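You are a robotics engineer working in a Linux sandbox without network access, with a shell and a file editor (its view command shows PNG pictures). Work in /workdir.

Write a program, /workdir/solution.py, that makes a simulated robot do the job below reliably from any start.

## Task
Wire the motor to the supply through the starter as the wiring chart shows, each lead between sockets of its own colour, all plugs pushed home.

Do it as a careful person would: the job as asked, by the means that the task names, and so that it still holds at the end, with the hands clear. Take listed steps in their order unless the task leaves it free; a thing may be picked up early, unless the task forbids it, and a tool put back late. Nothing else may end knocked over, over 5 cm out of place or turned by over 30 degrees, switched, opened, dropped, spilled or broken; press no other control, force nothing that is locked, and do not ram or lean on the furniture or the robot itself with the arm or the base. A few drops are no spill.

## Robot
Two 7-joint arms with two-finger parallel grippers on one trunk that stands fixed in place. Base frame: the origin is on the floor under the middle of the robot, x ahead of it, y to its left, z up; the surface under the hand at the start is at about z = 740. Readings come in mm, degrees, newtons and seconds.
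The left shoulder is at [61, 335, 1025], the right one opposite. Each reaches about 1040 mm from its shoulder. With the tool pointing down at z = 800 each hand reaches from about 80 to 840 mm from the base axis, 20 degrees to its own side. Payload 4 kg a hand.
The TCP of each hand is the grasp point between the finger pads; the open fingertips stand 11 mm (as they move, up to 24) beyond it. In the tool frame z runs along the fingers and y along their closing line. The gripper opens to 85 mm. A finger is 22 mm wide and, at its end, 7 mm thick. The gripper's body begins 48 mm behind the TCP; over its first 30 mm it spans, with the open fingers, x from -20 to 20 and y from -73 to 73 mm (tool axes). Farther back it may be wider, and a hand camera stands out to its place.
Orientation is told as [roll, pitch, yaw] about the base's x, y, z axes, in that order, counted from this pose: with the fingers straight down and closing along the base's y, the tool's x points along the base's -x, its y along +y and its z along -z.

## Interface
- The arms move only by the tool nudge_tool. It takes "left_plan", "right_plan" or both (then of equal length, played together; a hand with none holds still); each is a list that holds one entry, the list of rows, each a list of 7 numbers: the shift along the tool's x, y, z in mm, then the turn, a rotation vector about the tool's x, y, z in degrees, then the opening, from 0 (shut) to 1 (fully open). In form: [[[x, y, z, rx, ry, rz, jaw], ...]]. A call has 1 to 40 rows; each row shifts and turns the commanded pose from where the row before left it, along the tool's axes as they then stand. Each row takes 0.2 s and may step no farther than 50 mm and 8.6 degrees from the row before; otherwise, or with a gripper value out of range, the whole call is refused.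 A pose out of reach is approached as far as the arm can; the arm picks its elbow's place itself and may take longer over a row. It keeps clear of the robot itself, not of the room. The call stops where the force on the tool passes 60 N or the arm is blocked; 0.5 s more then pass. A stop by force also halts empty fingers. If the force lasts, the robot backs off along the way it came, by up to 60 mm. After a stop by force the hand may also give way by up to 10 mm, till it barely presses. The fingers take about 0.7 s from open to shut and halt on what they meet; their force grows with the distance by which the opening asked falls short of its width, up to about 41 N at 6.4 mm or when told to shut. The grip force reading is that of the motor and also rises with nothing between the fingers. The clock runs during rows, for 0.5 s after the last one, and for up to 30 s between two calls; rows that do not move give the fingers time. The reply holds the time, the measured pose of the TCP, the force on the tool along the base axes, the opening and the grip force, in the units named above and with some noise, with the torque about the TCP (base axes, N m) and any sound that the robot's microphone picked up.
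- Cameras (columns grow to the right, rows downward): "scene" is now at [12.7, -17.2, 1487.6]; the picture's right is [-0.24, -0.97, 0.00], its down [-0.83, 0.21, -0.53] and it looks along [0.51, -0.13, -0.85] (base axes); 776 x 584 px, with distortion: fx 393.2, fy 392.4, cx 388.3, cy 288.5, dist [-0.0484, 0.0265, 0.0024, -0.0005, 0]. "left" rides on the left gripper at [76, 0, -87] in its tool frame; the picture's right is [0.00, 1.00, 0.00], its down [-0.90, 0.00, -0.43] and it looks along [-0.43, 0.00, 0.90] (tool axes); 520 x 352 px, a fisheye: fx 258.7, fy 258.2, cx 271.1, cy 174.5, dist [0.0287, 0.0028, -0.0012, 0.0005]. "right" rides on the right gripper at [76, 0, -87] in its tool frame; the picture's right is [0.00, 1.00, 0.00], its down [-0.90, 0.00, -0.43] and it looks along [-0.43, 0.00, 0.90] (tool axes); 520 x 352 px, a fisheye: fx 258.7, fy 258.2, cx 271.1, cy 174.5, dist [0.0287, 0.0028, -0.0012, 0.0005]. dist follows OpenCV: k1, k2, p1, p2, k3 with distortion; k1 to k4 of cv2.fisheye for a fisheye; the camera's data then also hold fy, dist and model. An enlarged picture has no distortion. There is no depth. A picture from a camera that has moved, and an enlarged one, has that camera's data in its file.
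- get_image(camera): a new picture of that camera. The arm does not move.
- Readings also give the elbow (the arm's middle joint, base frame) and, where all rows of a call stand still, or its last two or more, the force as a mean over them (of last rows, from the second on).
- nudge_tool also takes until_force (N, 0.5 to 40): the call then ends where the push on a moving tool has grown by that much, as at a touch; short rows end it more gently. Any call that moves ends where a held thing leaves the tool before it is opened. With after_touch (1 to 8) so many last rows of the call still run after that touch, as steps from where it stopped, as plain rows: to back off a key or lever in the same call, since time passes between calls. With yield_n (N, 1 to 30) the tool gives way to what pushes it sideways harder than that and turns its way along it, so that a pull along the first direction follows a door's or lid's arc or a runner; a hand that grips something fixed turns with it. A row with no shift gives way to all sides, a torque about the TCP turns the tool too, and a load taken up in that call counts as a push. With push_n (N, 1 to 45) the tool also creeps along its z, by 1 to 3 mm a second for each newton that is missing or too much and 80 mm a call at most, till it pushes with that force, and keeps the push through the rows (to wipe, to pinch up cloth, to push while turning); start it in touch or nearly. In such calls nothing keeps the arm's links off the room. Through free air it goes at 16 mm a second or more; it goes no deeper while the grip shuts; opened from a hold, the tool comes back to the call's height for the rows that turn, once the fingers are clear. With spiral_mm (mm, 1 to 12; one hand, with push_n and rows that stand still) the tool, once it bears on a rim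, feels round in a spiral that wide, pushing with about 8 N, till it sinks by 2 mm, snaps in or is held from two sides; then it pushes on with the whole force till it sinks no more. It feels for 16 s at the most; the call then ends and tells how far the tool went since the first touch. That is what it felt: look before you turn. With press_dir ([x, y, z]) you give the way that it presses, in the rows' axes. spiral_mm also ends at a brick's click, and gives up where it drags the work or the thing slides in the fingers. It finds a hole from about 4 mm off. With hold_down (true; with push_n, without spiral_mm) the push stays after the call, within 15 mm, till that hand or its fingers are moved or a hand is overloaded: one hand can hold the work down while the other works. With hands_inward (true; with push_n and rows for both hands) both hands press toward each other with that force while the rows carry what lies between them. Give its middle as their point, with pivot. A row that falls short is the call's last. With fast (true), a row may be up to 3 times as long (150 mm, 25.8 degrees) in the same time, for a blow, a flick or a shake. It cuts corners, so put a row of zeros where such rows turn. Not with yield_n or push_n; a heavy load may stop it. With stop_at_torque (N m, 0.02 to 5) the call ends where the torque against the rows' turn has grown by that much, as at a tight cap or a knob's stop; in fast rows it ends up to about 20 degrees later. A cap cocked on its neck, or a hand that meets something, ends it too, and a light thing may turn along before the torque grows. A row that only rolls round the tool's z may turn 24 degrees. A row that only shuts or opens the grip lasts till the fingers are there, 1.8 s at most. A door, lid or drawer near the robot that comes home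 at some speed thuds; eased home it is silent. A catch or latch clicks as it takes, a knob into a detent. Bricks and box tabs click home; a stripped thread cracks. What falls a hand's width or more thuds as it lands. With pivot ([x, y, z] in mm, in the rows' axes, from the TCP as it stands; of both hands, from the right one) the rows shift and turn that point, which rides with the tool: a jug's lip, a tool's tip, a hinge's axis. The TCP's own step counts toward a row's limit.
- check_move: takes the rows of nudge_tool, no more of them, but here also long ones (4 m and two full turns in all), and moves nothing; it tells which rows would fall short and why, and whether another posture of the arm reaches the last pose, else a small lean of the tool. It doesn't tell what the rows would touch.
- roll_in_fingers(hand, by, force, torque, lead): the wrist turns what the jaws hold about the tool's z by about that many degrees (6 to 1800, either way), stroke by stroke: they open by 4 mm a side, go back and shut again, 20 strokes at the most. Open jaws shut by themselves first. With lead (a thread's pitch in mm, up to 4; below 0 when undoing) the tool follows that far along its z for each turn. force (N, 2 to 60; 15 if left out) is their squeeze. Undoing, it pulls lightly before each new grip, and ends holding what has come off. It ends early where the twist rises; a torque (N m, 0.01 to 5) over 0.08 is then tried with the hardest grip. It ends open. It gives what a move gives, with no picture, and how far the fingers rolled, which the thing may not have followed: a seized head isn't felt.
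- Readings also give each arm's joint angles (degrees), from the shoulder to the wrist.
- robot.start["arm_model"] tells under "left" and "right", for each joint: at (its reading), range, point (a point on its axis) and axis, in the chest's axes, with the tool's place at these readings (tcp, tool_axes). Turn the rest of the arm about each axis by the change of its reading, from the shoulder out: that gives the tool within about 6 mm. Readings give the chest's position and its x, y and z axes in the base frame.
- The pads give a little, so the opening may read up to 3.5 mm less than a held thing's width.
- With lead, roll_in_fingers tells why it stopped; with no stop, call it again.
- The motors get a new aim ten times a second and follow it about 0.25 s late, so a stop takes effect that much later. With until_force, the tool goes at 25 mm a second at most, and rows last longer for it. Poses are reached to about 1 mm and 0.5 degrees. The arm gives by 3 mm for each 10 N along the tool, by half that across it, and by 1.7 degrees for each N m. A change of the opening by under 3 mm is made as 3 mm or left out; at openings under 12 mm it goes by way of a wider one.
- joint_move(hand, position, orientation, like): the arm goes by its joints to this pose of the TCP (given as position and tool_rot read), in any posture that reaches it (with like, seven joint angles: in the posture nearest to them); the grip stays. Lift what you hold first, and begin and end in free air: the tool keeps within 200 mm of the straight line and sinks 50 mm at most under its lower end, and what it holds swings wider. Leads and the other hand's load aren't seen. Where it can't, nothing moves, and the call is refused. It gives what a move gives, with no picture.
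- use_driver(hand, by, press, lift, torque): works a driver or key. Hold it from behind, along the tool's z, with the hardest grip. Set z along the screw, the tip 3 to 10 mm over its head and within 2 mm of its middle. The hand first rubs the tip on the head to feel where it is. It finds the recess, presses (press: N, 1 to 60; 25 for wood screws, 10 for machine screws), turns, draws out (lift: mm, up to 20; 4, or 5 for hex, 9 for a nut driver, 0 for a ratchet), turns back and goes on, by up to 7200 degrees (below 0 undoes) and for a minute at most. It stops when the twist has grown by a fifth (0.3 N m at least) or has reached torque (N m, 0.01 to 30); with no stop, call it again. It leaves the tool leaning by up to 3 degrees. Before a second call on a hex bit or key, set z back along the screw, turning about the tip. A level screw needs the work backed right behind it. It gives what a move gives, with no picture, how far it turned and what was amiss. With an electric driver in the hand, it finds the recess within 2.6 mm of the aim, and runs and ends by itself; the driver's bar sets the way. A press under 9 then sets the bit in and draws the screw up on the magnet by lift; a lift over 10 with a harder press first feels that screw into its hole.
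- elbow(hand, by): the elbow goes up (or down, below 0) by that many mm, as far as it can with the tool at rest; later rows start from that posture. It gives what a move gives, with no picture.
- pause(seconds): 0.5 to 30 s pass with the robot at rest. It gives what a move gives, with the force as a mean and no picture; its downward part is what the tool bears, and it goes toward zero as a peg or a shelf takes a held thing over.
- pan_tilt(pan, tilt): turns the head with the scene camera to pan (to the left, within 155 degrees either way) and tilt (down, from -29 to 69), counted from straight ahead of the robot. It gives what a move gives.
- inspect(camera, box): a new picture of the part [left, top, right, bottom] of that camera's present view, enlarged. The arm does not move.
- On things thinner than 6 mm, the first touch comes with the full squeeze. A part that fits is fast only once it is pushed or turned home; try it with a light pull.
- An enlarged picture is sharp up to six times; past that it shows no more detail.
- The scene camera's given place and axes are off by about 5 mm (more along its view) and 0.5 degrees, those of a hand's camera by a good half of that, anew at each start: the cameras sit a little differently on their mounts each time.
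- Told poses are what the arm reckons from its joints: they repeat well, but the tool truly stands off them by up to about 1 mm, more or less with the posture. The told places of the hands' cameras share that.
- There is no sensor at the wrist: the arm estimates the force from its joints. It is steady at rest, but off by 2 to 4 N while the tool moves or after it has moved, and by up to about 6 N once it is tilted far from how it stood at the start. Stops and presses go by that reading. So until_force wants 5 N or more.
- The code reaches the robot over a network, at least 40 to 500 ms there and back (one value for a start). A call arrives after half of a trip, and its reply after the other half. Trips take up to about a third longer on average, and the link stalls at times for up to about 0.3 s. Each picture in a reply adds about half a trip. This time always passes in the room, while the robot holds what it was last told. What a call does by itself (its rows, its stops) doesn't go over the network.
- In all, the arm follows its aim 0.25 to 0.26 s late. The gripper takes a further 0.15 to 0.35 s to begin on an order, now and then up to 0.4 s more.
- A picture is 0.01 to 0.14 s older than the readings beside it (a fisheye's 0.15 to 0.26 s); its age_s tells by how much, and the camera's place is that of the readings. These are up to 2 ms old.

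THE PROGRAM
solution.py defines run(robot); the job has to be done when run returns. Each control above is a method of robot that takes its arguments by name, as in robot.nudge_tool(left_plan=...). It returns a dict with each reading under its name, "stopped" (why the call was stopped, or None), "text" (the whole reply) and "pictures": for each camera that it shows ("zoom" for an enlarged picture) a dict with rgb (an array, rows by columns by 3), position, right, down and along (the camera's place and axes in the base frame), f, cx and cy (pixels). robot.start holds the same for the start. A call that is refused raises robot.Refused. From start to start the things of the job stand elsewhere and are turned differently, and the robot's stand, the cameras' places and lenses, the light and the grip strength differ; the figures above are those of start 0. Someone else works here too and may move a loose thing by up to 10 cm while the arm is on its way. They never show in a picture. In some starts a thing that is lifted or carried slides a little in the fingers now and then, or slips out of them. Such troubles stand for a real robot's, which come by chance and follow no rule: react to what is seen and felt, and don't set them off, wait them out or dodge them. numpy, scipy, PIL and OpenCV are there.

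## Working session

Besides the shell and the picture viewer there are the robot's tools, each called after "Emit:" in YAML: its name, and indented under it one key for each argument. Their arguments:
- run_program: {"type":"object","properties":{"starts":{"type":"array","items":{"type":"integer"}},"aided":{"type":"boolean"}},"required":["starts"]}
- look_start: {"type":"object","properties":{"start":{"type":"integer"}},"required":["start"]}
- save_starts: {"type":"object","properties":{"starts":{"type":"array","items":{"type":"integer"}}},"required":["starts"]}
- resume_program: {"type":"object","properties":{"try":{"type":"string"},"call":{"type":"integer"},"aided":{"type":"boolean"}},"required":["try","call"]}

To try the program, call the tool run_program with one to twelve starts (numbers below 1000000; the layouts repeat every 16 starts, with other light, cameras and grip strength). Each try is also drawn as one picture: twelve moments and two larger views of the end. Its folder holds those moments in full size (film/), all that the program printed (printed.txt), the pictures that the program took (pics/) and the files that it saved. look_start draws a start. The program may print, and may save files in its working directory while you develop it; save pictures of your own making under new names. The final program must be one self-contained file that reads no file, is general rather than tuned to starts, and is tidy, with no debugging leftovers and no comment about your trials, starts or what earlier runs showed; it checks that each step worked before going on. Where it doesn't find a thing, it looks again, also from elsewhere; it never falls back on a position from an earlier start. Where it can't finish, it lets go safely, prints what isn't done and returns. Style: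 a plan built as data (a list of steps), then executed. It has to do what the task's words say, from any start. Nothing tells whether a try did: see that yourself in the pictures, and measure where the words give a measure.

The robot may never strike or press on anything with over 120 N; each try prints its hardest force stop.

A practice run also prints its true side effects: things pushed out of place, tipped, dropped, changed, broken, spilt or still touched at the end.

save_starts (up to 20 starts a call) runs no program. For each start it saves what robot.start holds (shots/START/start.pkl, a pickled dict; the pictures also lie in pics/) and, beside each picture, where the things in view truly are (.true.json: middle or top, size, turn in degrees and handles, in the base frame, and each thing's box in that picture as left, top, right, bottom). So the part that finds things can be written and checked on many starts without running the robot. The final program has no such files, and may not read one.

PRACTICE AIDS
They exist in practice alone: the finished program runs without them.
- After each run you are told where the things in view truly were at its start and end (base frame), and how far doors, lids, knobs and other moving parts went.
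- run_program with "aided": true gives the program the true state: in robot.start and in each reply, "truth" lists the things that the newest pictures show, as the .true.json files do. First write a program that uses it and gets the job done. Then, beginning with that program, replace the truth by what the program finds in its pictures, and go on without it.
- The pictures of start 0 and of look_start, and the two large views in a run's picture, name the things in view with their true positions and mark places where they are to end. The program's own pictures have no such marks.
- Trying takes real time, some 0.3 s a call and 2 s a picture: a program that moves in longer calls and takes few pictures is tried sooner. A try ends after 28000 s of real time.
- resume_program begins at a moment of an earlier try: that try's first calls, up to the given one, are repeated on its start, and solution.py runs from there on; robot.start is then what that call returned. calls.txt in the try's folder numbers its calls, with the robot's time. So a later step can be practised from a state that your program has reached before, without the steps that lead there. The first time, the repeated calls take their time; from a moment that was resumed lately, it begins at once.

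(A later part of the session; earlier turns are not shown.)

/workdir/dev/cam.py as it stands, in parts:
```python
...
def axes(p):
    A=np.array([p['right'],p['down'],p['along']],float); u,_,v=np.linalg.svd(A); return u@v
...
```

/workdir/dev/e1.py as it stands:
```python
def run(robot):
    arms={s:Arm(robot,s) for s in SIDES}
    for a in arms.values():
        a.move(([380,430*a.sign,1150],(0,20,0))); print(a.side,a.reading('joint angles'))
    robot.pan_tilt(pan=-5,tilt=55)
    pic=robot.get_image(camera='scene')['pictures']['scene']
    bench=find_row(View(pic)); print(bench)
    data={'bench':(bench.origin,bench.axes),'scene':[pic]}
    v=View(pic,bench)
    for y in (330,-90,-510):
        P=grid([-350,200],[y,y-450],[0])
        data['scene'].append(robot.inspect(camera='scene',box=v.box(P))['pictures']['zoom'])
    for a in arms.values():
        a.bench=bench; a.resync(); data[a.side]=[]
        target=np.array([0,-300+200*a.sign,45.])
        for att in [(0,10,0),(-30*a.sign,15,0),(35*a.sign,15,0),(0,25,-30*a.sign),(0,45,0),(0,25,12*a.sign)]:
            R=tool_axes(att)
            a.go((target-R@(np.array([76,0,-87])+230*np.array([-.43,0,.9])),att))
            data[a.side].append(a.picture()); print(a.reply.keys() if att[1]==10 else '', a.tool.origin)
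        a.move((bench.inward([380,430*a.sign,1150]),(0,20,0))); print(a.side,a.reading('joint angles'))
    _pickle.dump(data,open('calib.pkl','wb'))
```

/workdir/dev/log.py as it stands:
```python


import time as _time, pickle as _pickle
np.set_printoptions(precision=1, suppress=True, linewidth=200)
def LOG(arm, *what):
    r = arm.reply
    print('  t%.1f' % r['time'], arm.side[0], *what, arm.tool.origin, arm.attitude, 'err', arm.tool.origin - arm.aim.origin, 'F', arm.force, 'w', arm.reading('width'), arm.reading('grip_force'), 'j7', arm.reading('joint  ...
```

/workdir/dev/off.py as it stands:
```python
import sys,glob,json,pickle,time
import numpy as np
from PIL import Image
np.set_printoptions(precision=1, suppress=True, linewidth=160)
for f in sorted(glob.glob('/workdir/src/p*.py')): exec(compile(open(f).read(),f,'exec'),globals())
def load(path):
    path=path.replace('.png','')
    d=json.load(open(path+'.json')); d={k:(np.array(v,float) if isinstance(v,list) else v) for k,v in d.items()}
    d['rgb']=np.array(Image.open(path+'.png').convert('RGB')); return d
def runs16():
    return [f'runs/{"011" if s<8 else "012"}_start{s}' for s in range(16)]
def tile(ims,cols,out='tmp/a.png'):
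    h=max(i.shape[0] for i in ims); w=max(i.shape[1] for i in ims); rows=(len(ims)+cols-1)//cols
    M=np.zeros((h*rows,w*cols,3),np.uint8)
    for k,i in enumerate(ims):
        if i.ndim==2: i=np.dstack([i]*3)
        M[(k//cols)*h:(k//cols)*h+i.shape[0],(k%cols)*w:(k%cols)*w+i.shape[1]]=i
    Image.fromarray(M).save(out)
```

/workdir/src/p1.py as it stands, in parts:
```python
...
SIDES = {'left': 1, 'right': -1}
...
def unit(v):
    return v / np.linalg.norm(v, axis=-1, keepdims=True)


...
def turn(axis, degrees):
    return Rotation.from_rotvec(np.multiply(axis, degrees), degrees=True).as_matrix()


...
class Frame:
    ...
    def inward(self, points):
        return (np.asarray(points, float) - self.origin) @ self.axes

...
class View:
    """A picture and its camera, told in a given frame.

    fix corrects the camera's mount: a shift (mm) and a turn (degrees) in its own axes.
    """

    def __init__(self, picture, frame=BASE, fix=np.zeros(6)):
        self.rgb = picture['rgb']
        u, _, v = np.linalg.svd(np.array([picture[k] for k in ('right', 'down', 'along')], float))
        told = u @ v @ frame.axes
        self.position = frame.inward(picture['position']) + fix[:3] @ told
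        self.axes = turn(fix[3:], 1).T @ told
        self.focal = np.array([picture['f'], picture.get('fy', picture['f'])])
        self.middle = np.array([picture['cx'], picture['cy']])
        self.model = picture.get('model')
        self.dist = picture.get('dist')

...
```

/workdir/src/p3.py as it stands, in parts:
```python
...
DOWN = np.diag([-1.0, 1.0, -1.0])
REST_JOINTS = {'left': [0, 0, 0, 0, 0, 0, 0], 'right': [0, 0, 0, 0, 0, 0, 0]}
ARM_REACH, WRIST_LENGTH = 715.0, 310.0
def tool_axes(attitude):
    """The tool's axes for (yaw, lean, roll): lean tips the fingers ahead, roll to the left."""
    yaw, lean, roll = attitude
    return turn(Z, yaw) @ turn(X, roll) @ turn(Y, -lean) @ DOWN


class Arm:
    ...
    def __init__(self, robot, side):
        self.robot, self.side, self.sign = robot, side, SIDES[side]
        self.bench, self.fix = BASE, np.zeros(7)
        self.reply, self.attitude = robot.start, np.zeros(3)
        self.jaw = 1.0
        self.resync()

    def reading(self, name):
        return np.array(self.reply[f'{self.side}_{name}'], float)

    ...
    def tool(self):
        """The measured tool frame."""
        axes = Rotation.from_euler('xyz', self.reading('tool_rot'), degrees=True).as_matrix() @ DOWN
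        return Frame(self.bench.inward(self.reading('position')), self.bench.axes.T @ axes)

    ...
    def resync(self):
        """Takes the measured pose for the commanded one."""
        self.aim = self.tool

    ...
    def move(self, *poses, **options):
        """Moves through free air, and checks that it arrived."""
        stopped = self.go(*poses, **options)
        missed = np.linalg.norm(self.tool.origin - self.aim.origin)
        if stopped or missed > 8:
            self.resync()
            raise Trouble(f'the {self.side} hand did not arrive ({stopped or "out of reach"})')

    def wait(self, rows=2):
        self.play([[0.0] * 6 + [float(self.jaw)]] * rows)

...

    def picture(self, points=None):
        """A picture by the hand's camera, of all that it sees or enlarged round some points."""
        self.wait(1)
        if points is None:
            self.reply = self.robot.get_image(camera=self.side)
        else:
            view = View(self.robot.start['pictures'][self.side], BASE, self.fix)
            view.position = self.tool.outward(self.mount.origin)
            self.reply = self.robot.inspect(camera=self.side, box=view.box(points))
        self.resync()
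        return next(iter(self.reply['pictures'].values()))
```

Emit:
run_program:
  starts: [0,13,14,9]

```text
start 0: the program crashed; ended at 17 s after 10 calls; force stops 0; side effects: none; picture: runs/014_start0/film.png
truly, at the start (base frame, mm): yellow lead middle [395.0, -134.0, 743.0]; yellow plug middle [502.0, -87.0, 747.0], turned -77.0 degrees; yellow plug middle [512.0, -132.0, 747.0], turned -77.0 degrees; green lead middle [513.0, 175.0, 743.0]; green plug middle [596.0, 255.0, 747.0], turned -54.0 degrees; green plug middle [623.0, 218.0, 747.0], turned -54.0 degrees; red lead middle [352.0, -344.0, 743.0]; red plug middle [459.0, -297.0, 747.0], turned -77.0 degrees; red plug middle [469.0, -342.0, 747.0], turned -77.0 degrees; blue lead middle [371.0, 44.0, 743.0]; blue plug middle [477.0, 94.0, 747.0], turned -76.0 degrees; blue plug middle [487.0, 50.0, 747.0], turned -76.0 degrees; black lead middle [280.0, -471.0, 743.0]; black plug middle [397.0, -470.0, 747.0], turned -100.0 degrees; black plug middle [388.0, -515.0, 747.0], turned -100.0 degrees; yellow lead middle [411.0, -430.0, 743.0]
truly, at the end (base frame, mm): yellow lead middle [395.0, -134.0, 743.0]; yellow plug middle [502.0, -87.0, 747.0], turned -77.0 degrees; yellow plug middle [512.0, -132.0, 747.0], turned -77.0 degrees; green lead middle [513.0, 175.0, 743.0]; green plug middle [596.0, 255.0, 747.0], turned -54.0 degrees; green plug middle [623.0, 218.0, 747.0], turned -54.0 degrees; red lead middle [352.0, -344.0, 743.0]; red plug middle [459.0, -297.0, 747.0], turned -77.0 degrees; red plug middle [469.0, -342.0, 747.0], turned -77.0 degrees; blue lead middle [371.0, 44.0, 743.0]; blue plug middle [477.0, 94.0, 747.0], turned -76.0 degrees; blue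 plug middle [487.0, 50.0, 747.0], turned -76.0 degrees; black lead middle [280.0, -471.0, 743.0]; black plug middle [397.0, -470.0, 747.0], turned -100.0 degrees; black plug middle [388.0, -515.0, 747.0], turned -100.0 degrees; yellow lead middle [411.0, -430.0, 743.0]
  t3.8 l go 7 None [ 379.4  430.3 1149.7] [ 0. 20.  0.] err [-0.6  0.3 -0.3] F [3.1 1.1 0.6] w 85.2 0.0 j7 175.5
left [ 50.9 -23.6  47.4 101.4  18.7  74.9 175.5]
  t7.2 r go 6 None [ 381.2 -429.6 1149.4] [ 0. 20.  0.] err [ 1.2  0.4 -0.6] F [-1.5 -1.2 -1.1] w 85.2 0.1 j7 160.2
right [-105.    33.  -125.5   99.1   33.4   81.3  160.2]
Frame(origin=array([563.4, 163.1, 740. ]), axes=array([[ 1.,  0.,  0.],
       [-0.,  1.,  0.],
       [ 0.,  0.,  1.]]))
  t15.2 l go 11 None [-41.3 -98.7 159.7] [ 0. 10.  0.] err [2.1 1.3 0.5] F [-0.1 -1.1  1.9] w 85.2 0.1 j7 161.0
Traceback (most recent call last):
  File "solution.py", line 355, in run
    data[a.side].append(a.picture()); print(a.reply.keys() if att[1]==10 else '', a.tool.origin)
                        ~~~~~~~~~^^
  File "solution.py", line 328, in picture
    self.resync()
    ~~~~~~~~~~~^^
  File "solution.py", line 253, in resync
    self.aim = self.tool
               ^^^^^^^^^
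  File "solution.py", line 240, in tool
    axes = Rotation.from_euler('xyz', self.reading('tool_rot'), degrees=True).as_matrix() @ DOWN
                                      ~~~~~~~~~~~~^^^^^^^^^^^^
  File "solution.py", line 235, in reading
    return np.array(self.reply[f'{self.side}_{name}'], float)
                    ~~~~~~~~~~^^^^^^^^^^^^^^^^^^^^^^^
KeyError: 'left_tool_rot'

start 13: the program crashed; ended at 15 s after 10 calls; force stops 0; side effects: none; picture: runs/014_start13/film.png
truly, at the start (base frame, mm): yellow lead middle [567.0, 40.0, 743.0]; yellow plug middle [684.0, 50.0, 747.0], turned -96.0 degrees; yellow plug middle [679.0, 5.0, 747.0], turned -96.0 degrees; green lead middle [593.0, 417.0, 743.0]; green plug middle [709.0, 402.0, 747.0], turned -108.0 degrees; green plug middle [695.0, 359.0, 747.0], turned -108.0 degrees; red lead middle [537.0, -119.0, 743.0]; red plug middle [653.0, -118.0, 747.0], turned -98.0 degrees; red plug middle [646.0, -162.0, 747.0], turned -103.0 degrees; blue lead middle [508.0, 264.0, 743.0]; blue plug middle [625.0, 274.0, 747.0], turned -96.0 degrees; blue plug middle [620.0, 229.0, 747.0], turned -96.0 degrees; black lead middle [440.0, -292.0, 743.0]; black plug middle [556.0, -304.0, 747.0], turned -107.0 degrees; black plug middle [542.0, -348.0, 747.0], turned -107.0 degrees; yellow lead middle [542.0, -205.0, 743.0]
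truly, at the end (base frame, mm): yellow lead middle [567.0, 40.0, 743.0]; yellow plug middle [684.0, 50.0, 747.0], turned -96.0 degrees; yellow plug middle [679.0, 5.0, 747.0], turned -96.0 degrees; green lead middle [593.0, 417.0, 743.0]; green plug middle [709.0, 402.0, 747.0], turned -108.0 degrees; green plug middle [695.0, 359.0, 747.0], turned -108.0 degrees; red lead middle [537.0, -119.0, 743.0]; red plug middle [653.0, -118.0, 747.0], turned -98.0 degrees; red plug middle [646.0, -162.0, 747.0], turned -103.0 degrees; blue lead middle [508.0, 264.0, 743.0]; blue plug middle [625.0, 274.0, 747.0], turned -96.0 degrees; blue plug middle [620.0, 229.0, 747.0], turned -96.0 degrees; black lead middle [440.0, -292.0, 743.0]; black plug middle [556.0, -304.0, 747.0], turned -107.0 degrees; black plug middle [542.0, -348.0, 747.0], turned -107.0 degrees; yellow lead middle [542.0, -205.0, 743.0]
  t2.6 l go 5 None [ 380.9  430.  1150.1] [ 0. 20.  0.] err [0.9 0.  0.1] F [-0.6 -0.6  0.6] w 85.1 0.0 j7 -174.8
left [  36.3  -18.    42.1  101.    10.2   72.8 -174.8]
  t7.2 r go 8 None [ 379.8 -429.6 1150.2] [ 0. 20.  0.] err [-0.2  0.4  0.2] F [ 0.1  1.1 -2.5] w 85.1 0.0 j7 174.2
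right [ 52.5 -24.3  47.7 101.4  19.6  75.3 174.2]
Frame(origin=array([704.6, 293.9, 740. ]), axes=array([[ 1.,  0.,  0.],
       [-0.,  1.,  0.],
       [ 0.,  0.,  1.]]))
  t13.4 l go 10 None [-42.7 -98.9 157.9] [ 0. 10.  0.] err [ 0.7  1.1 -1.3] F [-1.   0.4  0.5] w 85.1 0.1 j7 -171.6
Traceback (most recent call last):
  File "solution.py", line 355, in run
    data[a.side].append(a.picture()); print(a.reply.keys() if att[1]==10 else '', a.tool.origin)
                        ~~~~~~~~~^^
  File "solution.py", line 328, in picture
    self.resync()
    ~~~~~~~~~~~^^
  File "solution.py", line 253, in resync
    self.aim = self.tool
               ^^^^^^^^^
  File "solution.py", line 240, in tool
    axes = Rotation.from_euler('xyz', self.reading('tool_rot'), degrees=True).as_matrix() @ DOWN
                                      ~~~~~~~~~~~~^^^^^^^^^^^^
  File "solution.py", line 235, in reading
    return np.array(self.reply[f'{self.side}_{name}'], float)
                    ~~~~~~~~~~^^^^^^^^^^^^^^^^^^^^^^^
KeyError: 'left_tool_rot'

start 14: the program crashed; ended at 17 s after 10 calls; force stops 0; side effects: none; picture: runs/014_start14/film.png
truly, at the start (base frame, mm): yellow lead middle [564.0, -144.0, 744.0]; yellow plug middle [676.0, -104.0, 747.0], turned -80.0 degrees; yellow plug middle [680.0, -149.0, 747.0], turned -80.0 degrees; green lead middle [538.0, 206.0, 743.0]; green plug middle [648.0, 246.0, 747.0], turned -81.0 degrees; green plug middle [655.0, 200.0, 747.0], turned -81.0 degrees; red lead middle [571.0, -296.0, 743.0]; red plug middle [689.0, -273.0, 747.0], turned -88.0 degrees; red plug middle [683.0, -319.0, 747.0], turned -89.0 degrees; blue lead middle [512.0, 74.0, 743.0]; blue plug middle [621.0, 112.0, 747.0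], turned -83.0 degrees; blue plug middle [629.0, 67.0, 747.0], turned -82.0 degrees; black lead middle [551.0, -523.0, 743.0]; black plug middle [665.0, -500.0, 747.0], turned -90.0 degrees; black plug middle [666.0, -546.0, 747.0], turned -90.0 degrees; yellow lead middle [497.0, -327.0, 745.0]
truly, at the end (base frame, mm): yellow lead middle [564.0, -144.0, 744.0]; yellow plug middle [676.0, -104.0, 747.0], turned -80.0 degrees; yellow plug middle [680.0, -149.0, 747.0], turned -80.0 degrees; green lead middle [538.0, 206.0, 743.0]; green plug middle [648.0, 246.0, 747.0], turned -81.0 degrees; green plug middle [655.0, 200.0, 747.0], turned -81.0 degrees; red lead middle [571.0, -296.0, 743.0]; red plug middle [689.0, -273.0, 747.0], turned -88.0 degrees; red plug middle [683.0, -319.0, 747.0], turned -89.0 degrees; blue lead middle [512.0, 74.0, 743.0]; blue plug middle [621.0, 112.0, 747.0], turned -83.0 degrees; blue plug middle [629.0, 67.0, 747.0], turned -82.0 degrees; black lead middle [551.0, -523.0, 743.0]; black plug middle [665.0, -500.0, 747.0], turned -90.0 degrees; black plug middle [666.0, -546.0, 747.0], turned -90.0 degrees; yellow lead middle [497.0, -327.0, 745.0]
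  t3.5 l go 7 None [ 379.8  430.7 1149.6] [ 0. 20.  0.] err [-0.2  0.7 -0.4] F [ 0.9 -0.5 -0.2] w 85.2 0.1 j7 173.4
left [ 54.3 -25.   48.6 101.3  20.5  75.8 173.4]
  t6.2 r go 5 None [ 380.8 -429.8 1149.9] [ 0. 20.  0.] err [ 0.8  0.2 -0.1] F [-0.8 -1.7  1.2] w 85.2 0.1 j7 155.3
right [-100.1   36.  -126.5   98.8   37.2   84.8  155.3]
Frame(origin=array([709.4, 151.8, 740. ]), axes=array([[ 1.,  0.,  0.],
       [-0.,  1.,  0.],
       [ 0.,  0.,  1.]]))
  t15.0 l go 12 None [-55.2 -77.7 170.2] [ 0. 10.  0.] err [-11.8  22.3  11. ] F [-0.8 -0.4  1. ] w 85.2 0.0 j7 119.2
Traceback (most recent call last):
  File "solution.py", line 355, in run
    data[a.side].append(a.picture()); print(a.reply.keys() if att[1]==10 else '', a.tool.origin)
                        ~~~~~~~~~^^
  File "solution.py", line 328, in picture
    self.resync()
    ~~~~~~~~~~~^^
  File "solution.py", line 253, in resync
    self.aim = self.tool
               ^^^^^^^^^
  File "solution.py", line 240, in tool
    axes = Rotation.from_euler('xyz', self.reading('tool_rot'), degrees=True).as_matrix() @ DOWN
                                      ~~~~~~~~~~~~^^^^^^^^^^^^
  File "solution.py", line 235, in reading
    return np.array(self.reply[f'{self.side}_{name}'], float)
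                    ~~~~~~~~~~^^^^^^^^^^^^^^^^^^^^^^^
KeyError: 'left_tool_rot'

start 9: the program crashed; ended at 15 s after 10 calls; force stops 0; side effects: none; picture: runs/014_start9/film.png
truly, at the start (base frame, mm): yellow lead middle [381.0, 7.0, 743.0]; yellow plug middle [497.0, 18.0, 747.0], turned -96.0 degrees; yellow plug middle [493.0, -27.0, 747.0], turned -96.0 degrees; green lead middle [500.0, 338.0, 743.0]; green plug middle [616.0, 355.0, 747.0], turned -92.0 degrees; green plug middle [614.0, 309.0, 747.0], turned -92.0 degrees; red lead middle [389.0, -201.0, 743.0]; red plug middle [505.0, -187.0, 747.0], turned -94.0 degrees; red plug middle [501.0, -233.0, 747.0], turned -94.0 degrees; blue lead middle [341.0, 205.0, 743.0]; blue plug middle [458.0, 200.0, 747.0], turned -104.0 degrees; blue plug middle [447.0, 155.0, 747.0], turned -104.0 degrees; black lead middle [296.0, -366.0, 743.0]; black plug middle [413.0, -364.0, 747.0], turned -100.0 degrees; black plug middle [405.0, -409.0, 747.0], turned -100.0 degrees; yellow lead middle [324.0, -269.0, 743.0]
truly, at the end (base frame, mm): yellow lead middle [381.0, 7.0, 743.0]; yellow plug middle [497.0, 18.0, 747.0], turned -96.0 degrees; yellow plug middle [493.0, -27.0, 747.0], turned -96.0 degrees; green lead middle [500.0, 338.0, 743.0]; green plug middle [616.0, 355.0, 747.0], turned -92.0 degrees; green plug middle [614.0, 309.0, 747.0], turned -92.0 degrees; red lead middle [389.0, -201.0, 743.0]; red plug middle [505.0, -187.0, 747.0], turned -94.0 degrees; red plug middle [501.0, -233.0, 747.0], turned -94.0 degrees; blue lead middle [341.0, 205.0, 743.0]; blue plug middle [458.0, 200.0, 747.0], turned -104.0 degrees; blue plug middle [447.0, 155.0, 747.0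], turned -104.0 degrees; black lead middle [296.0, -366.0, 743.0]; black plug middle [413.0, -364.0, 747.0], turned -100.0 degrees; black plug middle [405.0, -409.0, 747.0], turned -100.0 degrees; yellow lead middle [324.0, -269.0, 743.0]
  t2.7 l go 5 None [ 379.6  430.  1149.8] [ 0. 20.  0.] err [-0.4  0.  -0.2] F [ 0.7 -2.   0. ] w 85.2 0.0 j7 161.4
left [-107.3   32.  -125.7   99.3   32.1   80.3  161.4]
  t6.6 r go 7 None [ 379.7 -430.4 1150.1] [ 0. 20.  0.] err [-0.3 -0.4  0.1] F [0.9 1.4 0.5] w 85.2 0.0 j7 175.3
right [ 51.  -23.7  47.5 101.4  18.6  74.9 175.3]
Frame(origin=array([557.8, 245.8, 740. ]), axes=array([[ 1., -0.,  0.],
       [ 0.,  1.,  0.],
       [ 0.,  0.,  1.]]))
  t13.7 l go 9 None [-45.9 -99.5 156.6] [ 0. 10.  0.] err [-2.5  0.5 -2.6] F [-1.  -0.8  1.5] w 85.2 0.2 j7 114.0
Traceback (most recent call last):
  File "solution.py", line 355, in run
    data[a.side].append(a.picture()); print(a.reply.keys() if att[1]==10 else '', a.tool.origin)
                        ~~~~~~~~~^^
  File "solution.py", line 328, in picture
    self.resync()
    ~~~~~~~~~~~^^
  File "solution.py", line 253, in resync
    self.aim = self.tool
               ^^^^^^^^^
  File "solution.py", line 240, in tool
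    axes = Rotation.from_euler('xyz', self.reading('tool_rot'), degrees=True).as_matrix() @ DOWN
                                      ~~~~~~~~~~~~^^^^^^^^^^^^
  File "solution.py", line 235, in reading
    return np.array(self.reply[f'{self.side}_{name}'], float)
                    ~~~~~~~~~~^^^^^^^^^^^^^^^^^^^^^^^
KeyError: 'left_tool_rot'
```

```bash
cd /workdir; cat > dev/kin.py <<'E'
exec(open('dev/off.py').read())
D=pickle.load(open('shots/0/start.pkl','rb'))
def fk(side,q):
    m=D['arm_model'][side]; R=np.eye(3); t=np.zeros(3); pts=[]
    for a,p,ax,v in zip(m['at'],m['point'],m['axis'],q):
        p=np.array(p); pts.append(R@p+t+[0,0,1025])
        Q=turn(unit(np.array(ax)),v-a); t=t+R@(p-Q@p); R=R@Q
    return R@m['tcp']+t+[0,0,1025], R@np.array(m['tool_axes']).T, pts
def ik(side,p,att,like):
    R=tool_axes(att)
    def f(q):
        a,B,_=fk(side,q); return np.r_[a-p,3*Rotation.from_matrix(R.T@B).as_rotvec(degrees=True),0.003*(q-like)]
    return least_squares(f,np.array(like,float)).x
if __name__=='__main__':
    for side,s in SIDES.items():
      for p,att in [([430,450*s,1150],(40*s,20,0)),([480,480*s,1120],(30*s,20,0)),([480,480*s,1120],(0,20,0))]:
        for like in ([-60,30,-70,90,30,80,140],[-80,40,-90,90,40,80,140]):
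            q=ik(side,p,att,like); print(side,p,att,q,fk(side,q)[2][3],fk(side,q)[0])
E
python3 dev/kin.py
```

```text
left [430, 450, 1150] (40, 20, 0) [-68.6  -2.8 -54.   92.4   6.6  71.3 153.1] [  43.1  308.9 1445.1] [ 430.  450. 1150.]
left [430, 450, 1150] (40, 20, 0) [ -88.8   21.1 -105.3   92.1   37.    82.3  123.2] [  49.5  475.7 1419.9] [ 430.  450. 1150.]
left [480, 480, 1120] (30, 20, 0) [-77.8  17.7 -80.5  90.5  29.1  70.1 144.3] [  75.3  451.8 1427.7] [ 480.  480. 1120.]
left [480, 480, 1120] (30, 20, 0) [-78.   27.6 -93.8  90.5  42.   77.4 132.9] [  87.3  517.5 1401. ] [ 480.  480. 1120.]
left [480, 480, 1120] (0, 20, 0) [-84.2  33.1 -98.4  89.7  37.3  75.3 166.9] [  70.1  554.5 1381. ] [ 480.  480. 1120.]
left [480, 480, 1120] (0, 20, 0) [ -81.5   39.3 -104.9   89.7   45.2   80.8  160. ] [  85.3  590.8 1354.6] [ 480.  480. 1120.]
right [430, -450, 1150] (-40, 20, 0) [-68.6  -2.8 -54.   92.4   6.6  71.3 153.1] [  43.2 -309.  1445. ] [ 430. -450. 1150.]
right [430, -450, 1150] (-40, 20, 0) [ -88.8   21.1 -105.3   92.1   37.    82.3  123.1] [  49.6 -475.7 1419.8] [ 430. -450. 1150.]
right [480, -480, 1120] (-30, 20, 0) [-77.8  17.7 -80.5  90.6  29.   70.  144.3] [  75.4 -451.6 1427.6] [ 480. -480. 1120.]
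right [480, -480, 1120] (-30, 20, 0) [-78.   27.6 -93.8  90.6  42.   77.4 132.9] [  87.4 -517.4 1401. ] [ 480. -480. 1120.]
right [480, -480, 1120] (0, 20, 0) [-84.2  33.1 -98.4  89.7  37.3  75.3 166.9] [  70.2 -554.4 1381. ] [ 480. -480. 1120.]
right [480, -480, 1120] (0, 20, 0) [ -81.5   39.3 -104.9   89.8   45.2   80.8  160. ] [  85.4 -590.7 1354.6] [ 480. -480. 1120.]
```

```bash
cd /workdir; python3 - <<'E'
import re
s=open('src/p1.py').read()
s=s.replace("""fix corrects the camera's mount: a shift (mm) and a turn (degrees) in its own axes.""","""fix corrects the camera: a shift (mm) and a turn (degrees) in its own axes, and its focal length (%).""")
s=s.replace("fix=np.zeros(6)","fix=np.zeros(7)").replace("turn(fix[3:], 1).T","turn(fix[3:6], 1).T")
s=s.replace("picture.get('fy', picture['f'])])","picture.get('fy', picture['f'])]) * (1 + fix[6] / 100)")
open('src/p1.py','w').write(s)
s=open('src/p3.py').read()
s=s.replace("REST_JOINTS = {'left': [0, 0, 0, 0, 0, 0, 0], 'right': [0, 0, 0, 0, 0, 0, 0]}","REST_JOINTS = [-78, 30, -92, 90, 40, 76, 145]")
s=s.replace("""        self.jaw = 1.0
        self.resync()
""","""        self.jaw = 1.0
        self.resync()
        self.lens = View(robot.start['pictures'][side], self.tool)
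""")
i=s.index("    def picture(")
s=s[:i]+'''    def rest(self):
        """Takes the hand up and out of the head camera's view, with the elbow out."""
        yaw, lean = 20 * self.sign, 20
        self.reply = self.robot.joint_move(hand=self.side, position=[480, 480 * self.sign, 1120],
                                           orientation=[0, -lean, yaw], like=REST_JOINTS)
        self.attitude = np.array([yaw, lean, 0.0])
        self.resync()
        LOG(self, 'rest', self.reply['stopped']) #dev

    def picture(self, points=None):
        """A picture by the hand's camera, of all that it sees or enlarged round some points."""
        self.wait(1)
        self.resync()
        if points is None:
            return self.robot.get_image(camera=self.side)['pictures'][self.side]
        box = self.lens.box(self.tool.inward(points))
        return self.robot.inspect(camera=self.side, box=box)['pictures']['zoom']
'''
open('src/p3.py','w').write(s)
s=open('dev/e1.py').read()
s=s.replace("a.move(([380,430*a.sign,1150],(0,20,0))); print(a.side,a.reading('joint angles'))","a.rest()").replace("a.move((bench.inward([380,430*a.sign,1150]),(0,20,0))); print(a.side,a.reading('joint angles'))","a.rest()")
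s=s.replace("; print(a.reply.keys() if att[1]==10 else '', a.tool.origin)","")
open('dev/e1.py','w').write(s)
s=open('dev/log.py').read()
s=s.replace("'j7', arm.reading('joint angles')[6])","'j', arm.reading('joint angles').round().astype(int), *[l for l in r['text'].split('\\n') if not l.startswith(('left_','right_','time','chest','head','left joints','right joints'))])")
open('dev/log.py','w').write(s)
E
cat src/p1.py src/p3.py dev/log.py dev/e1.py > solution.py
```

```text
(no output)
```

Emit:
run_program:
  starts: [0,13,14,9]

```text
start 0: the program ran to its end; ended at 67 s after 45 calls; force stops 0; side effects: none; picture: runs/015_start0/film.png
truly, at the start (base frame, mm): yellow lead middle [395.0, -134.0, 743.0]; yellow plug middle [502.0, -87.0, 747.0], turned -77.0 degrees; yellow plug middle [512.0, -132.0, 747.0], turned -77.0 degrees; green lead middle [513.0, 175.0, 743.0]; green plug middle [596.0, 255.0, 747.0], turned -54.0 degrees; green plug middle [623.0, 218.0, 747.0], turned -54.0 degrees; red lead middle [352.0, -344.0, 743.0]; red plug middle [459.0, -297.0, 747.0], turned -77.0 degrees; red plug middle [469.0, -342.0, 747.0], turned -77.0 degrees; blue lead middle [371.0, 44.0, 743.0]; blue plug middle [477.0, 94.0, 747.0], turned -76.0 degrees; blue plug middle [487.0, 50.0, 747.0], turned -76.0 degrees; black lead middle [280.0, -471.0, 743.0]; black plug middle [397.0, -470.0, 747.0], turned -100.0 degrees; black plug middle [388.0, -515.0, 747.0], turned -100.0 degrees; yellow lead middle [411.0, -430.0, 743.0]
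truly, at the end (base frame, mm): yellow lead middle [395.0, -134.0, 743.0]; yellow plug middle [502.0, -87.0, 747.0], turned -77.0 degrees; yellow plug middle [512.0, -132.0, 747.0], turned -77.0 degrees; green lead middle [513.0, 175.0, 743.0]; green plug middle [596.0, 255.0, 747.0], turned -54.0 degrees; green plug middle [623.0, 218.0, 747.0], turned -54.0 degrees; red lead middle [352.0, -344.0, 743.0]; red plug middle [459.0, -297.0, 747.0], turned -77.0 degrees; red plug middle [469.0, -342.0, 747.0], turned -77.0 degrees; blue lead middle [371.0, 44.0, 743.0]; blue plug middle [477.0, 94.0, 747.0], turned -76.0 degrees; blue plug middle [487.0, 50.0, 747.0], turned -76.0 degrees; black lead middle [280.0, -471.0, 743.0]; black plug middle [397.0, -470.0, 747.0], turned -100.0 degrees; black plug middle [388.0, -515.0, 747.0], turned -100.0 degrees; yellow lead middle [411.0, -430.0, 743.0]
r rest None [ 479.9 -480.5 1119.9] [-20.  20.   0.] err [0. 0. 0.] F [-0.1 -1.6 -2.1] w 85.2 0.1 j [-81  28 -95  90  39  76 146]
Frame(origin=array([563.4, 163.1, 740. ]), axes=array([[ 1.,  0.,  0.],
       [-0.,  1.,  0.],
       [ 0.,  0.,  1.]]))
  t15.5 l go 11 None [ -41.5 -100.7  159.6] [ 0. 10.  0.] err [ 1.9 -0.7  0.4] F [ 3.1  0.8 -0.5] w 85.2 0.1 j [  0  47 -60  90  54  66 107]
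  t18.8 l go 6 None [-45.5 -72.8 154.8] [-30.  15.   0.] err [ 0.5  0.6 -0.2] F [1.9 0.5 1.1] w 85.2 0.0 j [-14  49 -70 101  61  57 134]
  t23.2 l go 11 None [ -44.1 -130.7  155.3] [35. 15.  0.] err [-0.5 -0.2  0.3] F [ 3.8 -0.3  0.7] w 85.2 0.1 j [ 15  47 -49  83  52  71  70]
  t27.1 l go 8 None [-72.2 -51.1 131.2] [  0.  25. -30.] err [-0.7 -0.7  0.4] F [ 2.7  2.1 -0.1] w 85.2 0.0 j [-27  42 -60 129 120  18  43]
  t30.7 l go 7 None [-100.5  -99.4  114.3] [ 0. 45.  0.] err [0.6 0.6 0.6] F [ 2.8  2.4 -0.9] w 85.2 0.0 j [ 21  46 -49 129 107  69  33]
  t33.9 l go 5 None [ -71.2 -120.3  140.9] [ 0. 25. 12.] err [ 0.3  0.3 -1. ] F [4.2 1.8 2.4] w 85.2 0.1 j [ 19  43 -48 100  67  66  86]
  t40.6 l rest None [-86.4 316.3 379.8] [20. 20.  0.] err [0. 0. 0.] F [ 4.1  1.5 -1.7] w 85.2 0.0 j [-82  28 -95  91  40  75 145]
  t42.5 r go 6 None [ -41.7 -499.4  159.1] [ 0. 10.  0.] err [ 1.7  0.6 -0.1] F [-0.3 -0.8 -1.2] w 85.2 0.0 j [-44  44 -70 106  54  58 131]
  t45.9 r go 6 None [ -46.  -526.5  155.9] [30. 15.  0.] err [0.1 0.1 0.9] F [-1.1 -0.7 -1.1] w 85.2 0.1 j [-57  52 -82 109  59  57 165]
  t50.2 r go 11 None [ -43.5 -469.9  154.8] [-35.  15.   0.] err [ 0.  -0.4 -0.2] F [-2.9 -1.7 -2. ] w 85.2 0.0 j [-28  37 -58 109  56  55  88]
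  t54.0 r go 8 None [ -71.5 -549.6  130.7] [ 0. 25. 30.] err [ 0.  -0.1 -0.1] F [-2.7 -1.4 -1.5] w 85.2 0.0 j [-80  65 -82 121  60  34 144]
  t58.5 r go 7 None [ -90.4 -515.6  119.6] [ 0. 45.  0.] err [ 10.6 -15.6   5.9] F [-1.9 -2.6 -1.5] w 85.2 0.0 j [-65  64 -86 145 121  57  78] right hand out of reach, approached as far as the arm can: row 6 (row 6: joint 4 at its end (1 is at the shoulder); short by 9.0 mm and 5.0 degrees)
  t60.8 r go 5 None [ -87.1 -513.5  121.6] [  0.  25. -12.] err [-15.6 -34.1 -20.3] F [-2.7 -1.4 -2.6] w 85.2 0.1 j [-62  63 -87 145 120  60  77] right hand out of reach, approached as far as the arm can: row 1 (row 1: joint 4 at its end (1 is at the shoulder); short by 6.0 mm and 6.0 degrees)
  t67.1 r rest None [ -77.9 -643.6  380.4] [-20.  20.   0.] err [0. 0. 0.] F [-1.2 -1.  -1.4] w 85.2 0.1 j [-81  28 -95  91  40  75 145]

start 13: the program ran to its end; ended at 76 s after 45 calls; force stops 0; side effects: none; picture: runs/015_start13/film.png
truly, at the start (base frame, mm): yellow lead middle [567.0, 40.0, 743.0]; yellow plug middle [684.0, 50.0, 747.0], turned -96.0 degrees; yellow plug middle [679.0, 5.0, 747.0], turned -96.0 degrees; green lead middle [593.0, 417.0, 743.0]; green plug middle [709.0, 402.0, 747.0], turned -108.0 degrees; green plug middle [695.0, 359.0, 747.0], turned -108.0 degrees; red lead middle [537.0, -119.0, 743.0]; red plug middle [653.0, -118.0, 747.0], turned -98.0 degrees; red plug middle [646.0, -162.0, 747.0], turned -103.0 degrees; blue lead middle [508.0, 264.0, 743.0]; blue plug middle [625.0, 274.0, 747.0], turned -96.0 degrees; blue plug middle [620.0, 229.0, 747.0], turned -96.0 degrees; black lead middle [440.0, -292.0, 743.0]; black plug middle [556.0, -304.0, 747.0], turned -107.0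 degrees; black plug middle [542.0, -348.0, 747.0], turned -107.0 degrees; yellow lead middle [542.0, -205.0, 743.0]
truly, at the end (base frame, mm): yellow lead middle [567.0, 40.0, 743.0]; yellow plug middle [684.0, 50.0, 747.0], turned -96.0 degrees; yellow plug middle [679.0, 5.0, 747.0], turned -96.0 degrees; green lead middle [593.0, 417.0, 743.0]; green plug middle [709.0, 402.0, 747.0], turned -108.0 degrees; green plug middle [695.0, 359.0, 747.0], turned -108.0 degrees; red lead middle [537.0, -119.0, 743.0]; red plug middle [653.0, -118.0, 747.0], turned -98.0 degrees; red plug middle [646.0, -162.0, 747.0], turned -103.0 degrees; blue lead middle [508.0, 264.0, 743.0]; blue plug middle [625.0, 274.0, 747.0], turned -96.0 degrees; blue plug middle [620.0, 229.0, 747.0], turned -96.0 degrees; black lead middle [440.0, -292.0, 743.0]; black plug middle [556.0, -304.0, 747.0], turned -107.0 degrees; black plug middle [542.0, -348.0, 747.0], turned -107.0 degrees; yellow lead middle [542.0, -205.0, 743.0]
  t15.8 l rest None [ 480.3  480.4 1119.8] [20. 20.  0.] err [0. 0. 0.] F [-0.8 -1.7  0.3] w 85.1 0.0 j [-81  29 -95  91  40  76 145]
  t20.5 r rest None [ 479.6 -480.7 1119.6] [-20.  20.   0.] err [0. 0. 0.] F [ 0.9  1.3 -0.5] w 85.1 0.0 j [-82  28 -95  91  40  75 145]
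Frame(origin=array([704.6, 293.9, 740. ]), axes=array([[ 1.,  0.,  0.],
       [-0.,  1.,  0.],
       [ 0.,  0.,  1.]]))
  t27.0 l go 9 None [-42.4 -98.7 159.6] [ 0. 10.  0.] err [1.  1.3 0.4] F [-0.7 -1.6  0.2] w 85.1 0.1 j [-14  56 -63  73  57  72 132]
  t30.7 l go 6 None [-46.6 -73.4 155. ] [-30.  15.   0.] err [-0.5  0.   0. ] F [ 0.1 -0.6 -0.7] w 85.1 0.1 j [-25  59 -72  80  61  65 162]
  t34.6 l go 11 None [ -43.  -129.9  154.4] [35. 15.  0.] err [ 0.6  0.6 -0.6] F [ 0.6 -1.5  1.7] w 85.1 0.0 j [ -2  54 -52  70  57  73  93]
  t38.0 l go 8 None [-71.3 -50.3 130.9] [  0.  25. -30.] err [0.2 0.2 0.1] F [-0.4 -1.9  2.4] w 85.1 0.2 j [-46  63 -72 104  66  30 125]
  t41.7 l go 7 None [-101.   -99.8  113.3] [ 0. 45.  0.] err [ 0.   0.2 -0.4] F [-0.9  0.3  1. ] w 85.1 0.0 j [-13  49 -51 124 124  54  53]
  t44.5 l go 5 None [ -71.7 -121.8  142.7] [ 0. 25. 12.] err [-0.3 -1.2  0.8] F [ 0.3 -0.5  1.5] w 85.1 0.0 j [ -2  47 -48  92  72  59 108]
  t49.9 l rest None [-225.6  183.7  380.1] [20. 20.  0.] err [0. 0. 0.] F [-1.  -1.   3.1] w 85.1 0.1 j [-81  28 -95  91  40  75 145]
  t53.1 r go 9 None [ -42.2 -500.4  160.8] [ 0. 10.  0.] err [ 1.2 -0.4  1.6] F [-0.6  1.  -1.9] w 85.1 0.1 j [-15  56 -63  74  57  71 132]
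  t56.7 r go 6 None [ -46.8 -526.2  154.9] [30. 15.  0.] err [-0.7  0.4 -0.1] F [-0.4 -0.3 -0.1] w 85.1 0.0 j [-27  59 -72  82  61  65 162]
  t60.6 r go 11 None [ -42.9 -470.   155.3] [-35.  15.   0.] err [ 0.7 -0.5  0.3] F [-1.1 -1.1 -0.5] w 85.1 0.1 j [ -3  53 -52  72  56  72  92]
  t64.1 r go 8 None [ -71.6 -549.7  131.2] [ 0. 25. 30.] err [-0.1 -0.2  0.4] F [ 0.9  1.5 -0.7] w 85.1 0.0 j [-48  62 -73 104  66  30 125]
  t67.7 r go 7 None [-100.5 -500.3  113. ] [ 0. 45.  0.] err [ 0.5 -0.3 -0.7] F [-0.2  1.2 -1. ] w 85.1 0.0 j [-13  48 -51 125 124  55  52]
  t70.5 r go 5 None [ -71.8 -479.2  142.6] [  0.  25. -12.] err [-0.3  0.2  0.7] F [-2.   1.1 -0.9] w 85.1 0.1 j [ -4  47 -50  94  73  60 107]
  t75.8 r rest None [-217.3 -775.4  380.4] [-20.  20.   0.] err [0. 0. 0.] F [-0.1  0.8 -2.1] w 85.1 0.0 j [-82  28 -96  91  40  75 145]

start 14: the program ran to its end; ended at 68 s after 45 calls; force stops 0; side effects: none; picture: runs/015_start14/film.png
truly, at the start (base frame, mm): yellow lead middle [564.0, -144.0, 744.0]; yellow plug middle [676.0, -104.0, 747.0], turned -80.0 degrees; yellow plug middle [680.0, -149.0, 747.0], turned -80.0 degrees; green lead middle [538.0, 206.0, 743.0]; green plug middle [648.0, 246.0, 747.0], turned -81.0 degrees; green plug middle [655.0, 200.0, 747.0], turned -81.0 degrees; red lead middle [571.0, -296.0, 743.0]; red plug middle [689.0, -273.0, 747.0], turned -88.0 degrees; red plug middle [683.0, -319.0, 747.0], turned -89.0 degrees; blue lead middle [512.0, 74.0, 743.0]; blue plug middle [621.0, 112.0, 747.0], turned -83.0 degrees; blue plug middle [629.0, 67.0, 747.0], turned -82.0 degrees; black lead middle [551.0, -523.0, 743.0]; black plug middle [665.0, -500.0, 747.0], turned -90.0 degrees; black plug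 middle [666.0, -546.0, 747.0], turned -90.0 degrees; yellow lead middle [497.0, -327.0, 745.0]
truly, at the end (base frame, mm): yellow lead middle [564.0, -144.0, 744.0]; yellow plug middle [676.0, -104.0, 747.0], turned -80.0 degrees; yellow plug middle [680.0, -149.0, 747.0], turned -80.0 degrees; green lead middle [538.0, 206.0, 743.0]; green plug middle [648.0, 246.0, 747.0], turned -81.0 degrees; green plug middle [655.0, 200.0, 747.0], turned -81.0 degrees; red lead middle [571.0, -296.0, 743.0]; red plug middle [689.0, -273.0, 747.0], turned -88.0 degrees; red plug middle [683.0, -319.0, 747.0], turned -89.0 degrees; blue lead middle [512.0, 74.0, 743.0]; blue plug middle [621.0, 112.0, 747.0], turned -83.0 degrees; blue plug middle [629.0, 67.0, 747.0], turned -82.0 degrees; black lead middle [551.0, -523.0, 743.0]; black plug middle [665.0, -500.0, 747.0], turned -90.0 degrees; black plug middle [666.0, -546.0, 747.0], turned -90.0 degrees; yellow lead middle [497.0, -327.0, 745.0]
  t4.2 l rest None [ 479.7  480.7 1120.1] [20. 20.  0.] err [0. 0. 0.] F [-0.4 -0.9 -0.3] w 85.2 0.1 j [-82  28 -95  91  39  75 145]
  t7.2 r rest None [ 479.9 -480.6 1119.8] [-20.  20.   0.] err [0. 0. 0.] F [ 0.1 -1.9  1.6] w 85.2 0.0 j [-82  29 -96  91  40  75 145]
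Frame(origin=array([709.4, 151.8, 740. ]), axes=array([[ 1.,  0.,  0.],
       [-0.,  1.,  0.],
       [ 0.,  0.,  1.]]))
  t15.7 l go 12 None [ -43.9 -100.1  159.5] [ 0. 10.  0.] err [-0.5 -0.1  0.3] F [-1.3 -0.5  0.2] w 85.2 0.1 j [  6  61 -59  57  57  78 127]
  t19.9 l go 6 None [-46.4 -73.4 154.4] [-30.  15.   0.] err [-0.4 -0.  -0.6] F [ 0.4 -1.5  1.3] w 85.2 0.1 j [ -7  61 -68  71  62  68 154]
  t24.4 l go 11 None [ -43.  -130.3  154.1] [35. 15.  0.] err [ 0.5  0.2 -0.9] F [0.2 1.3 1.7] w 85.2 0.1 j [ 17  62 -49  49  57  82  91]
  t28.3 l go 8 None [-71.8 -50.1 131.5] [  0.  25. -30.] err [-0.3  0.3  0.7] F [ 0.8 -1.1 -1.3] w 85.2 0.0 j [-24  55 -61 102  76  24 100]
  t32.0 l go 7 None [-100.8  -99.7  112.7] [ 0. 45.  0.] err [ 0.3  0.3 -1. ] F [ 1.7  0.2 -0.3] w 85.2 0.0 j [ 15  47 -37 109 109  50  53]
  t35.3 l go 5 None [ -71.8 -120.5  141.8] [ 0. 25. 12.] err [-0.3  0.1 -0.1] F [-0.5  1.3 -1.7] w 85.2 0.1 j [ 19  52 -40  74  64  66 108]
  t42.1 l rest None [-232.3  325.8  380. ] [20. 20.  0.] err [0. 0. 0.] F [-0.4 -0.4  0.1] w 85.2 0.1 j [-82  29 -96  91  40  75 145]
  t44.5 r go 8 None [ -43.5 -499.3  159.1] [ 0. 10.  0.] err [-0.1  0.7 -0.1] F [ 1.  -1.4  1. ] w 85.2 0.0 j [-31  57 -66  76  58  71 144]
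  t47.9 r go 6 None [ -46.  -526.4  154.7] [30. 15.  0.] err [ 0.1  0.2 -0.3] F [ 0.9 -0.3  1.4] w 85.2 0.1 j [-43  65 -81  80  64  71 176]
  t52.2 r go 11 None [ -43.6 -469.2  155.6] [-35.  15.   0.] err [0.  0.3 0.6] F [-1.6 -2.1  0.5] w 85.2 0.0 j [-23  55 -62  79  64  72 100]
  t56.0 r go 8 None [ -71.4 -549.1  131.4] [ 0. 25. 30.] err [0.1 0.5 0.6] F [-1.3 -0.9  0.8] w 85.2 0.0 j [-63  75 -85  95  62  47 148]
  t60.0 r go 7 None [-101.3 -499.7  113.3] [ 0. 45.  0.] err [-0.2  0.3 -0.4] F [-0.1 -1.8  0.6] w 85.2 0.1 j [-46  61 -70 128 131  56  76]
  t63.3 r go 5 None [ -70.8 -479.3  142.6] [  0.  25. -12.] err [0.7 0.1 0.7] F [ 0.  -0.6  0.5] w 85.2 0.0 j [-29  50 -62 101  81  59 116]
  t68.0 r rest None [-223.4 -633.9  379.8] [-20.  20.   0.] err [0. 0. 0.] F [ 0.9 -1.3  0.3] w 85.2 0.0 j [-81  28 -96  91  40  75 145]

start 9: the program ran to its end; ended at 67 s after 45 calls; force stops 0; side effects: none; picture: runs/015_start9/film.png
truly, at the start (base frame, mm): yellow lead middle [381.0, 7.0, 743.0]; yellow plug middle [497.0, 18.0, 747.0], turned -96.0 degrees; yellow plug middle [493.0, -27.0, 747.0], turned -96.0 degrees; green lead middle [500.0, 338.0, 743.0]; green plug middle [616.0, 355.0, 747.0], turned -92.0 degrees; green plug middle [614.0, 309.0, 747.0], turned -92.0 degrees; red lead middle [389.0, -201.0, 743.0]; red plug middle [505.0, -187.0, 747.0], turned -94.0 degrees; red plug middle [501.0, -233.0, 747.0], turned -94.0 degrees; blue lead middle [341.0, 205.0, 743.0]; blue plug middle [458.0, 200.0, 747.0], turned -104.0 degrees; blue plug middle [447.0, 155.0, 747.0], turned -104.0 degrees; black lead middle [296.0, -366.0, 743.0]; black plug middle [413.0, -364.0, 747.0], turned -100.0 degrees; black plug middle [405.0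, -409.0, 747.0], turned -100.0 degrees; yellow lead middle [324.0, -269.0, 743.0]
truly, at the end (base frame, mm): yellow lead middle [381.0, 7.0, 743.0]; yellow plug middle [497.0, 18.0, 747.0], turned -96.0 degrees; yellow plug middle [493.0, -27.0, 747.0], turned -96.0 degrees; green lead middle [500.0, 338.0, 743.0]; green plug middle [616.0, 355.0, 747.0], turned -92.0 degrees; green plug middle [614.0, 309.0, 747.0], turned -92.0 degrees; red lead middle [389.0, -201.0, 743.0]; red plug middle [505.0, -187.0, 747.0], turned -94.0 degrees; red plug middle [501.0, -233.0, 747.0], turned -94.0 degrees; blue lead middle [341.0, 205.0, 743.0]; blue plug middle [458.0, 200.0, 747.0], turned -104.0 degrees; blue plug middle [447.0, 155.0, 747.0], turned -104.0 degrees; black lead middle [296.0, -366.0, 743.0]; black plug middle [413.0, -364.0, 747.0], turned -100.0 degrees; black plug middle [405.0, -409.0, 747.0], turned -100.0 degrees; yellow lead middle [324.0, -269.0, 743.0]
  t3.1 l rest None [ 480.2  479.9 1120. ] [20. 20.  0.] err [0. 0. 0.] F [ 0.9 -1.7  0.3] w 85.2 0.0 j [-82  29 -96  91  40  75 145]
  t7.5 r rest None [ 480.  -480.  1120.1] [-20.  20.   0.] err [0. 0. 0.] F [ 1.5  0.4 -1. ] w 85.2 0.0 j [-82  28 -95  91  39  75 146]
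Frame(origin=array([557.8, 245.8, 740. ]), axes=array([[ 1., -0.,  0.],
       [ 0.,  1.,  0.],
       [ 0.,  0.,  1.]]))
  t14.4 l go 9 None [-41.8 -99.5 158.2] [ 0. 10.  0.] err [ 1.6  0.5 -1. ] F [-1.  -1.   0.4] w 85.2 0.0 j [-13  44 -64  99  54  62 111]
  t17.7 l go 6 None [-47.1 -73.7 154.7] [-30.  15.   0.] err [-1.  -0.3 -0.3] F [-0.1 -1.7 -0.2] w 85.2 0.1 j [-27  47 -73 108  61  54 138]
  t22.0 l go 11 None [ -43.2 -129.9  155.5] [35. 15.  0.] err [0.4 0.6 0.5] F [-0.4 -1.7 -0.2] w 85.2 0.1 j [  3  42 -50  94  52  65  72]
  t25.9 l go 8 None [-71.5 -50.9 131.4] [  0.  25. -30.] err [-0.  -0.5  0.6] F [-0.6  0.1  0.8] w 85.2 0.1 j [-43  42 -62 132 120  13  54]
  t29.4 l go 7 None [-101.6  -99.3  113.5] [ 0. 45.  0.] err [-0.6  0.7 -0.2] F [-0.4 -1.   1. ] w 85.2 0.1 j [  9  45 -53 140 114  71  29]
  t32.5 l go 5 None [ -71.7 -121.3  142.6] [ 0. 25. 12.] err [-0.3 -0.7  0.7] F [ 0.1 -0.3 -0.5] w 85.2 0.1 j [  6  40 -54 110  72  63  84]
  t38.6 l rest None [-74.  235.7 379.7] [20. 20.  0.] err [0. 0. 0.] F [-0.  -2.4  0.5] w 85.2 0.0 j [-82  28 -96  91  40  75 145]
  t41.7 r go 8 None [ -42.8 -502.3  157.9] [ 0. 10.  0.] err [ 0.6 -2.3 -1.3] F [ 0.6 -0.5  0.6] w 85.2 0.1 j [-31  44 -68 104  55  59 124]
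  t45.8 r go 6 None [ -45.9 -526.7  155.3] [30. 15.  0.] err [ 0.2 -0.1  0.3] F [-0.5  1.6  0.8] w 85.2 0.0 j [-44  50 -78 109  60  56 155]
  t50.0 r go 11 None [ -43.8 -469.4  155.6] [-35.  15.   0.] err [-0.2  0.1  0.6] F [ 1.7 -0.7  0. ] w 85.2 0.1 j [-15  38 -55 104  54  59  82]
  t53.8 r go 8 None [ -71.4 -549.8  130.4] [ 0. 25. 30.] err [ 0.1 -0.3 -0.4] F [-0.6  2.  -0.1] w 85.2 0.0 j [-68  59 -78 125  70  25 125]
  t58.3 r go 7 None [ -91.  -514.6  118.9] [ 0. 45.  0.] err [ 10.1 -14.6   5.2] F [0.9 0.4 0.2] w 85.2 0.0 j [-44  64 -86 145 120  70  64] right hand out of reach, approached as far as the arm can: row 6 (row 6: joint 4 at its end (1 is at the shoulder); short by 8.0 mm and 5.0 degrees)
  t61.4 r go 5 None [ -71.2 -478.9  142.5] [  0.  25. -12.] err [0.3 0.5 0.6] F [-1.1 -0.2 -0.8] w 85.2 0.0 j [-23  54 -82 121  86  78  86]
  t66.6 r rest None [ -90.6 -724.2  380. ] [-20.  20.   0.] err [0. 0. 0.] F [1.2 1.2 0.1] w 85.2 0.0 j [-81  28 -95  91  40  75 145]
```

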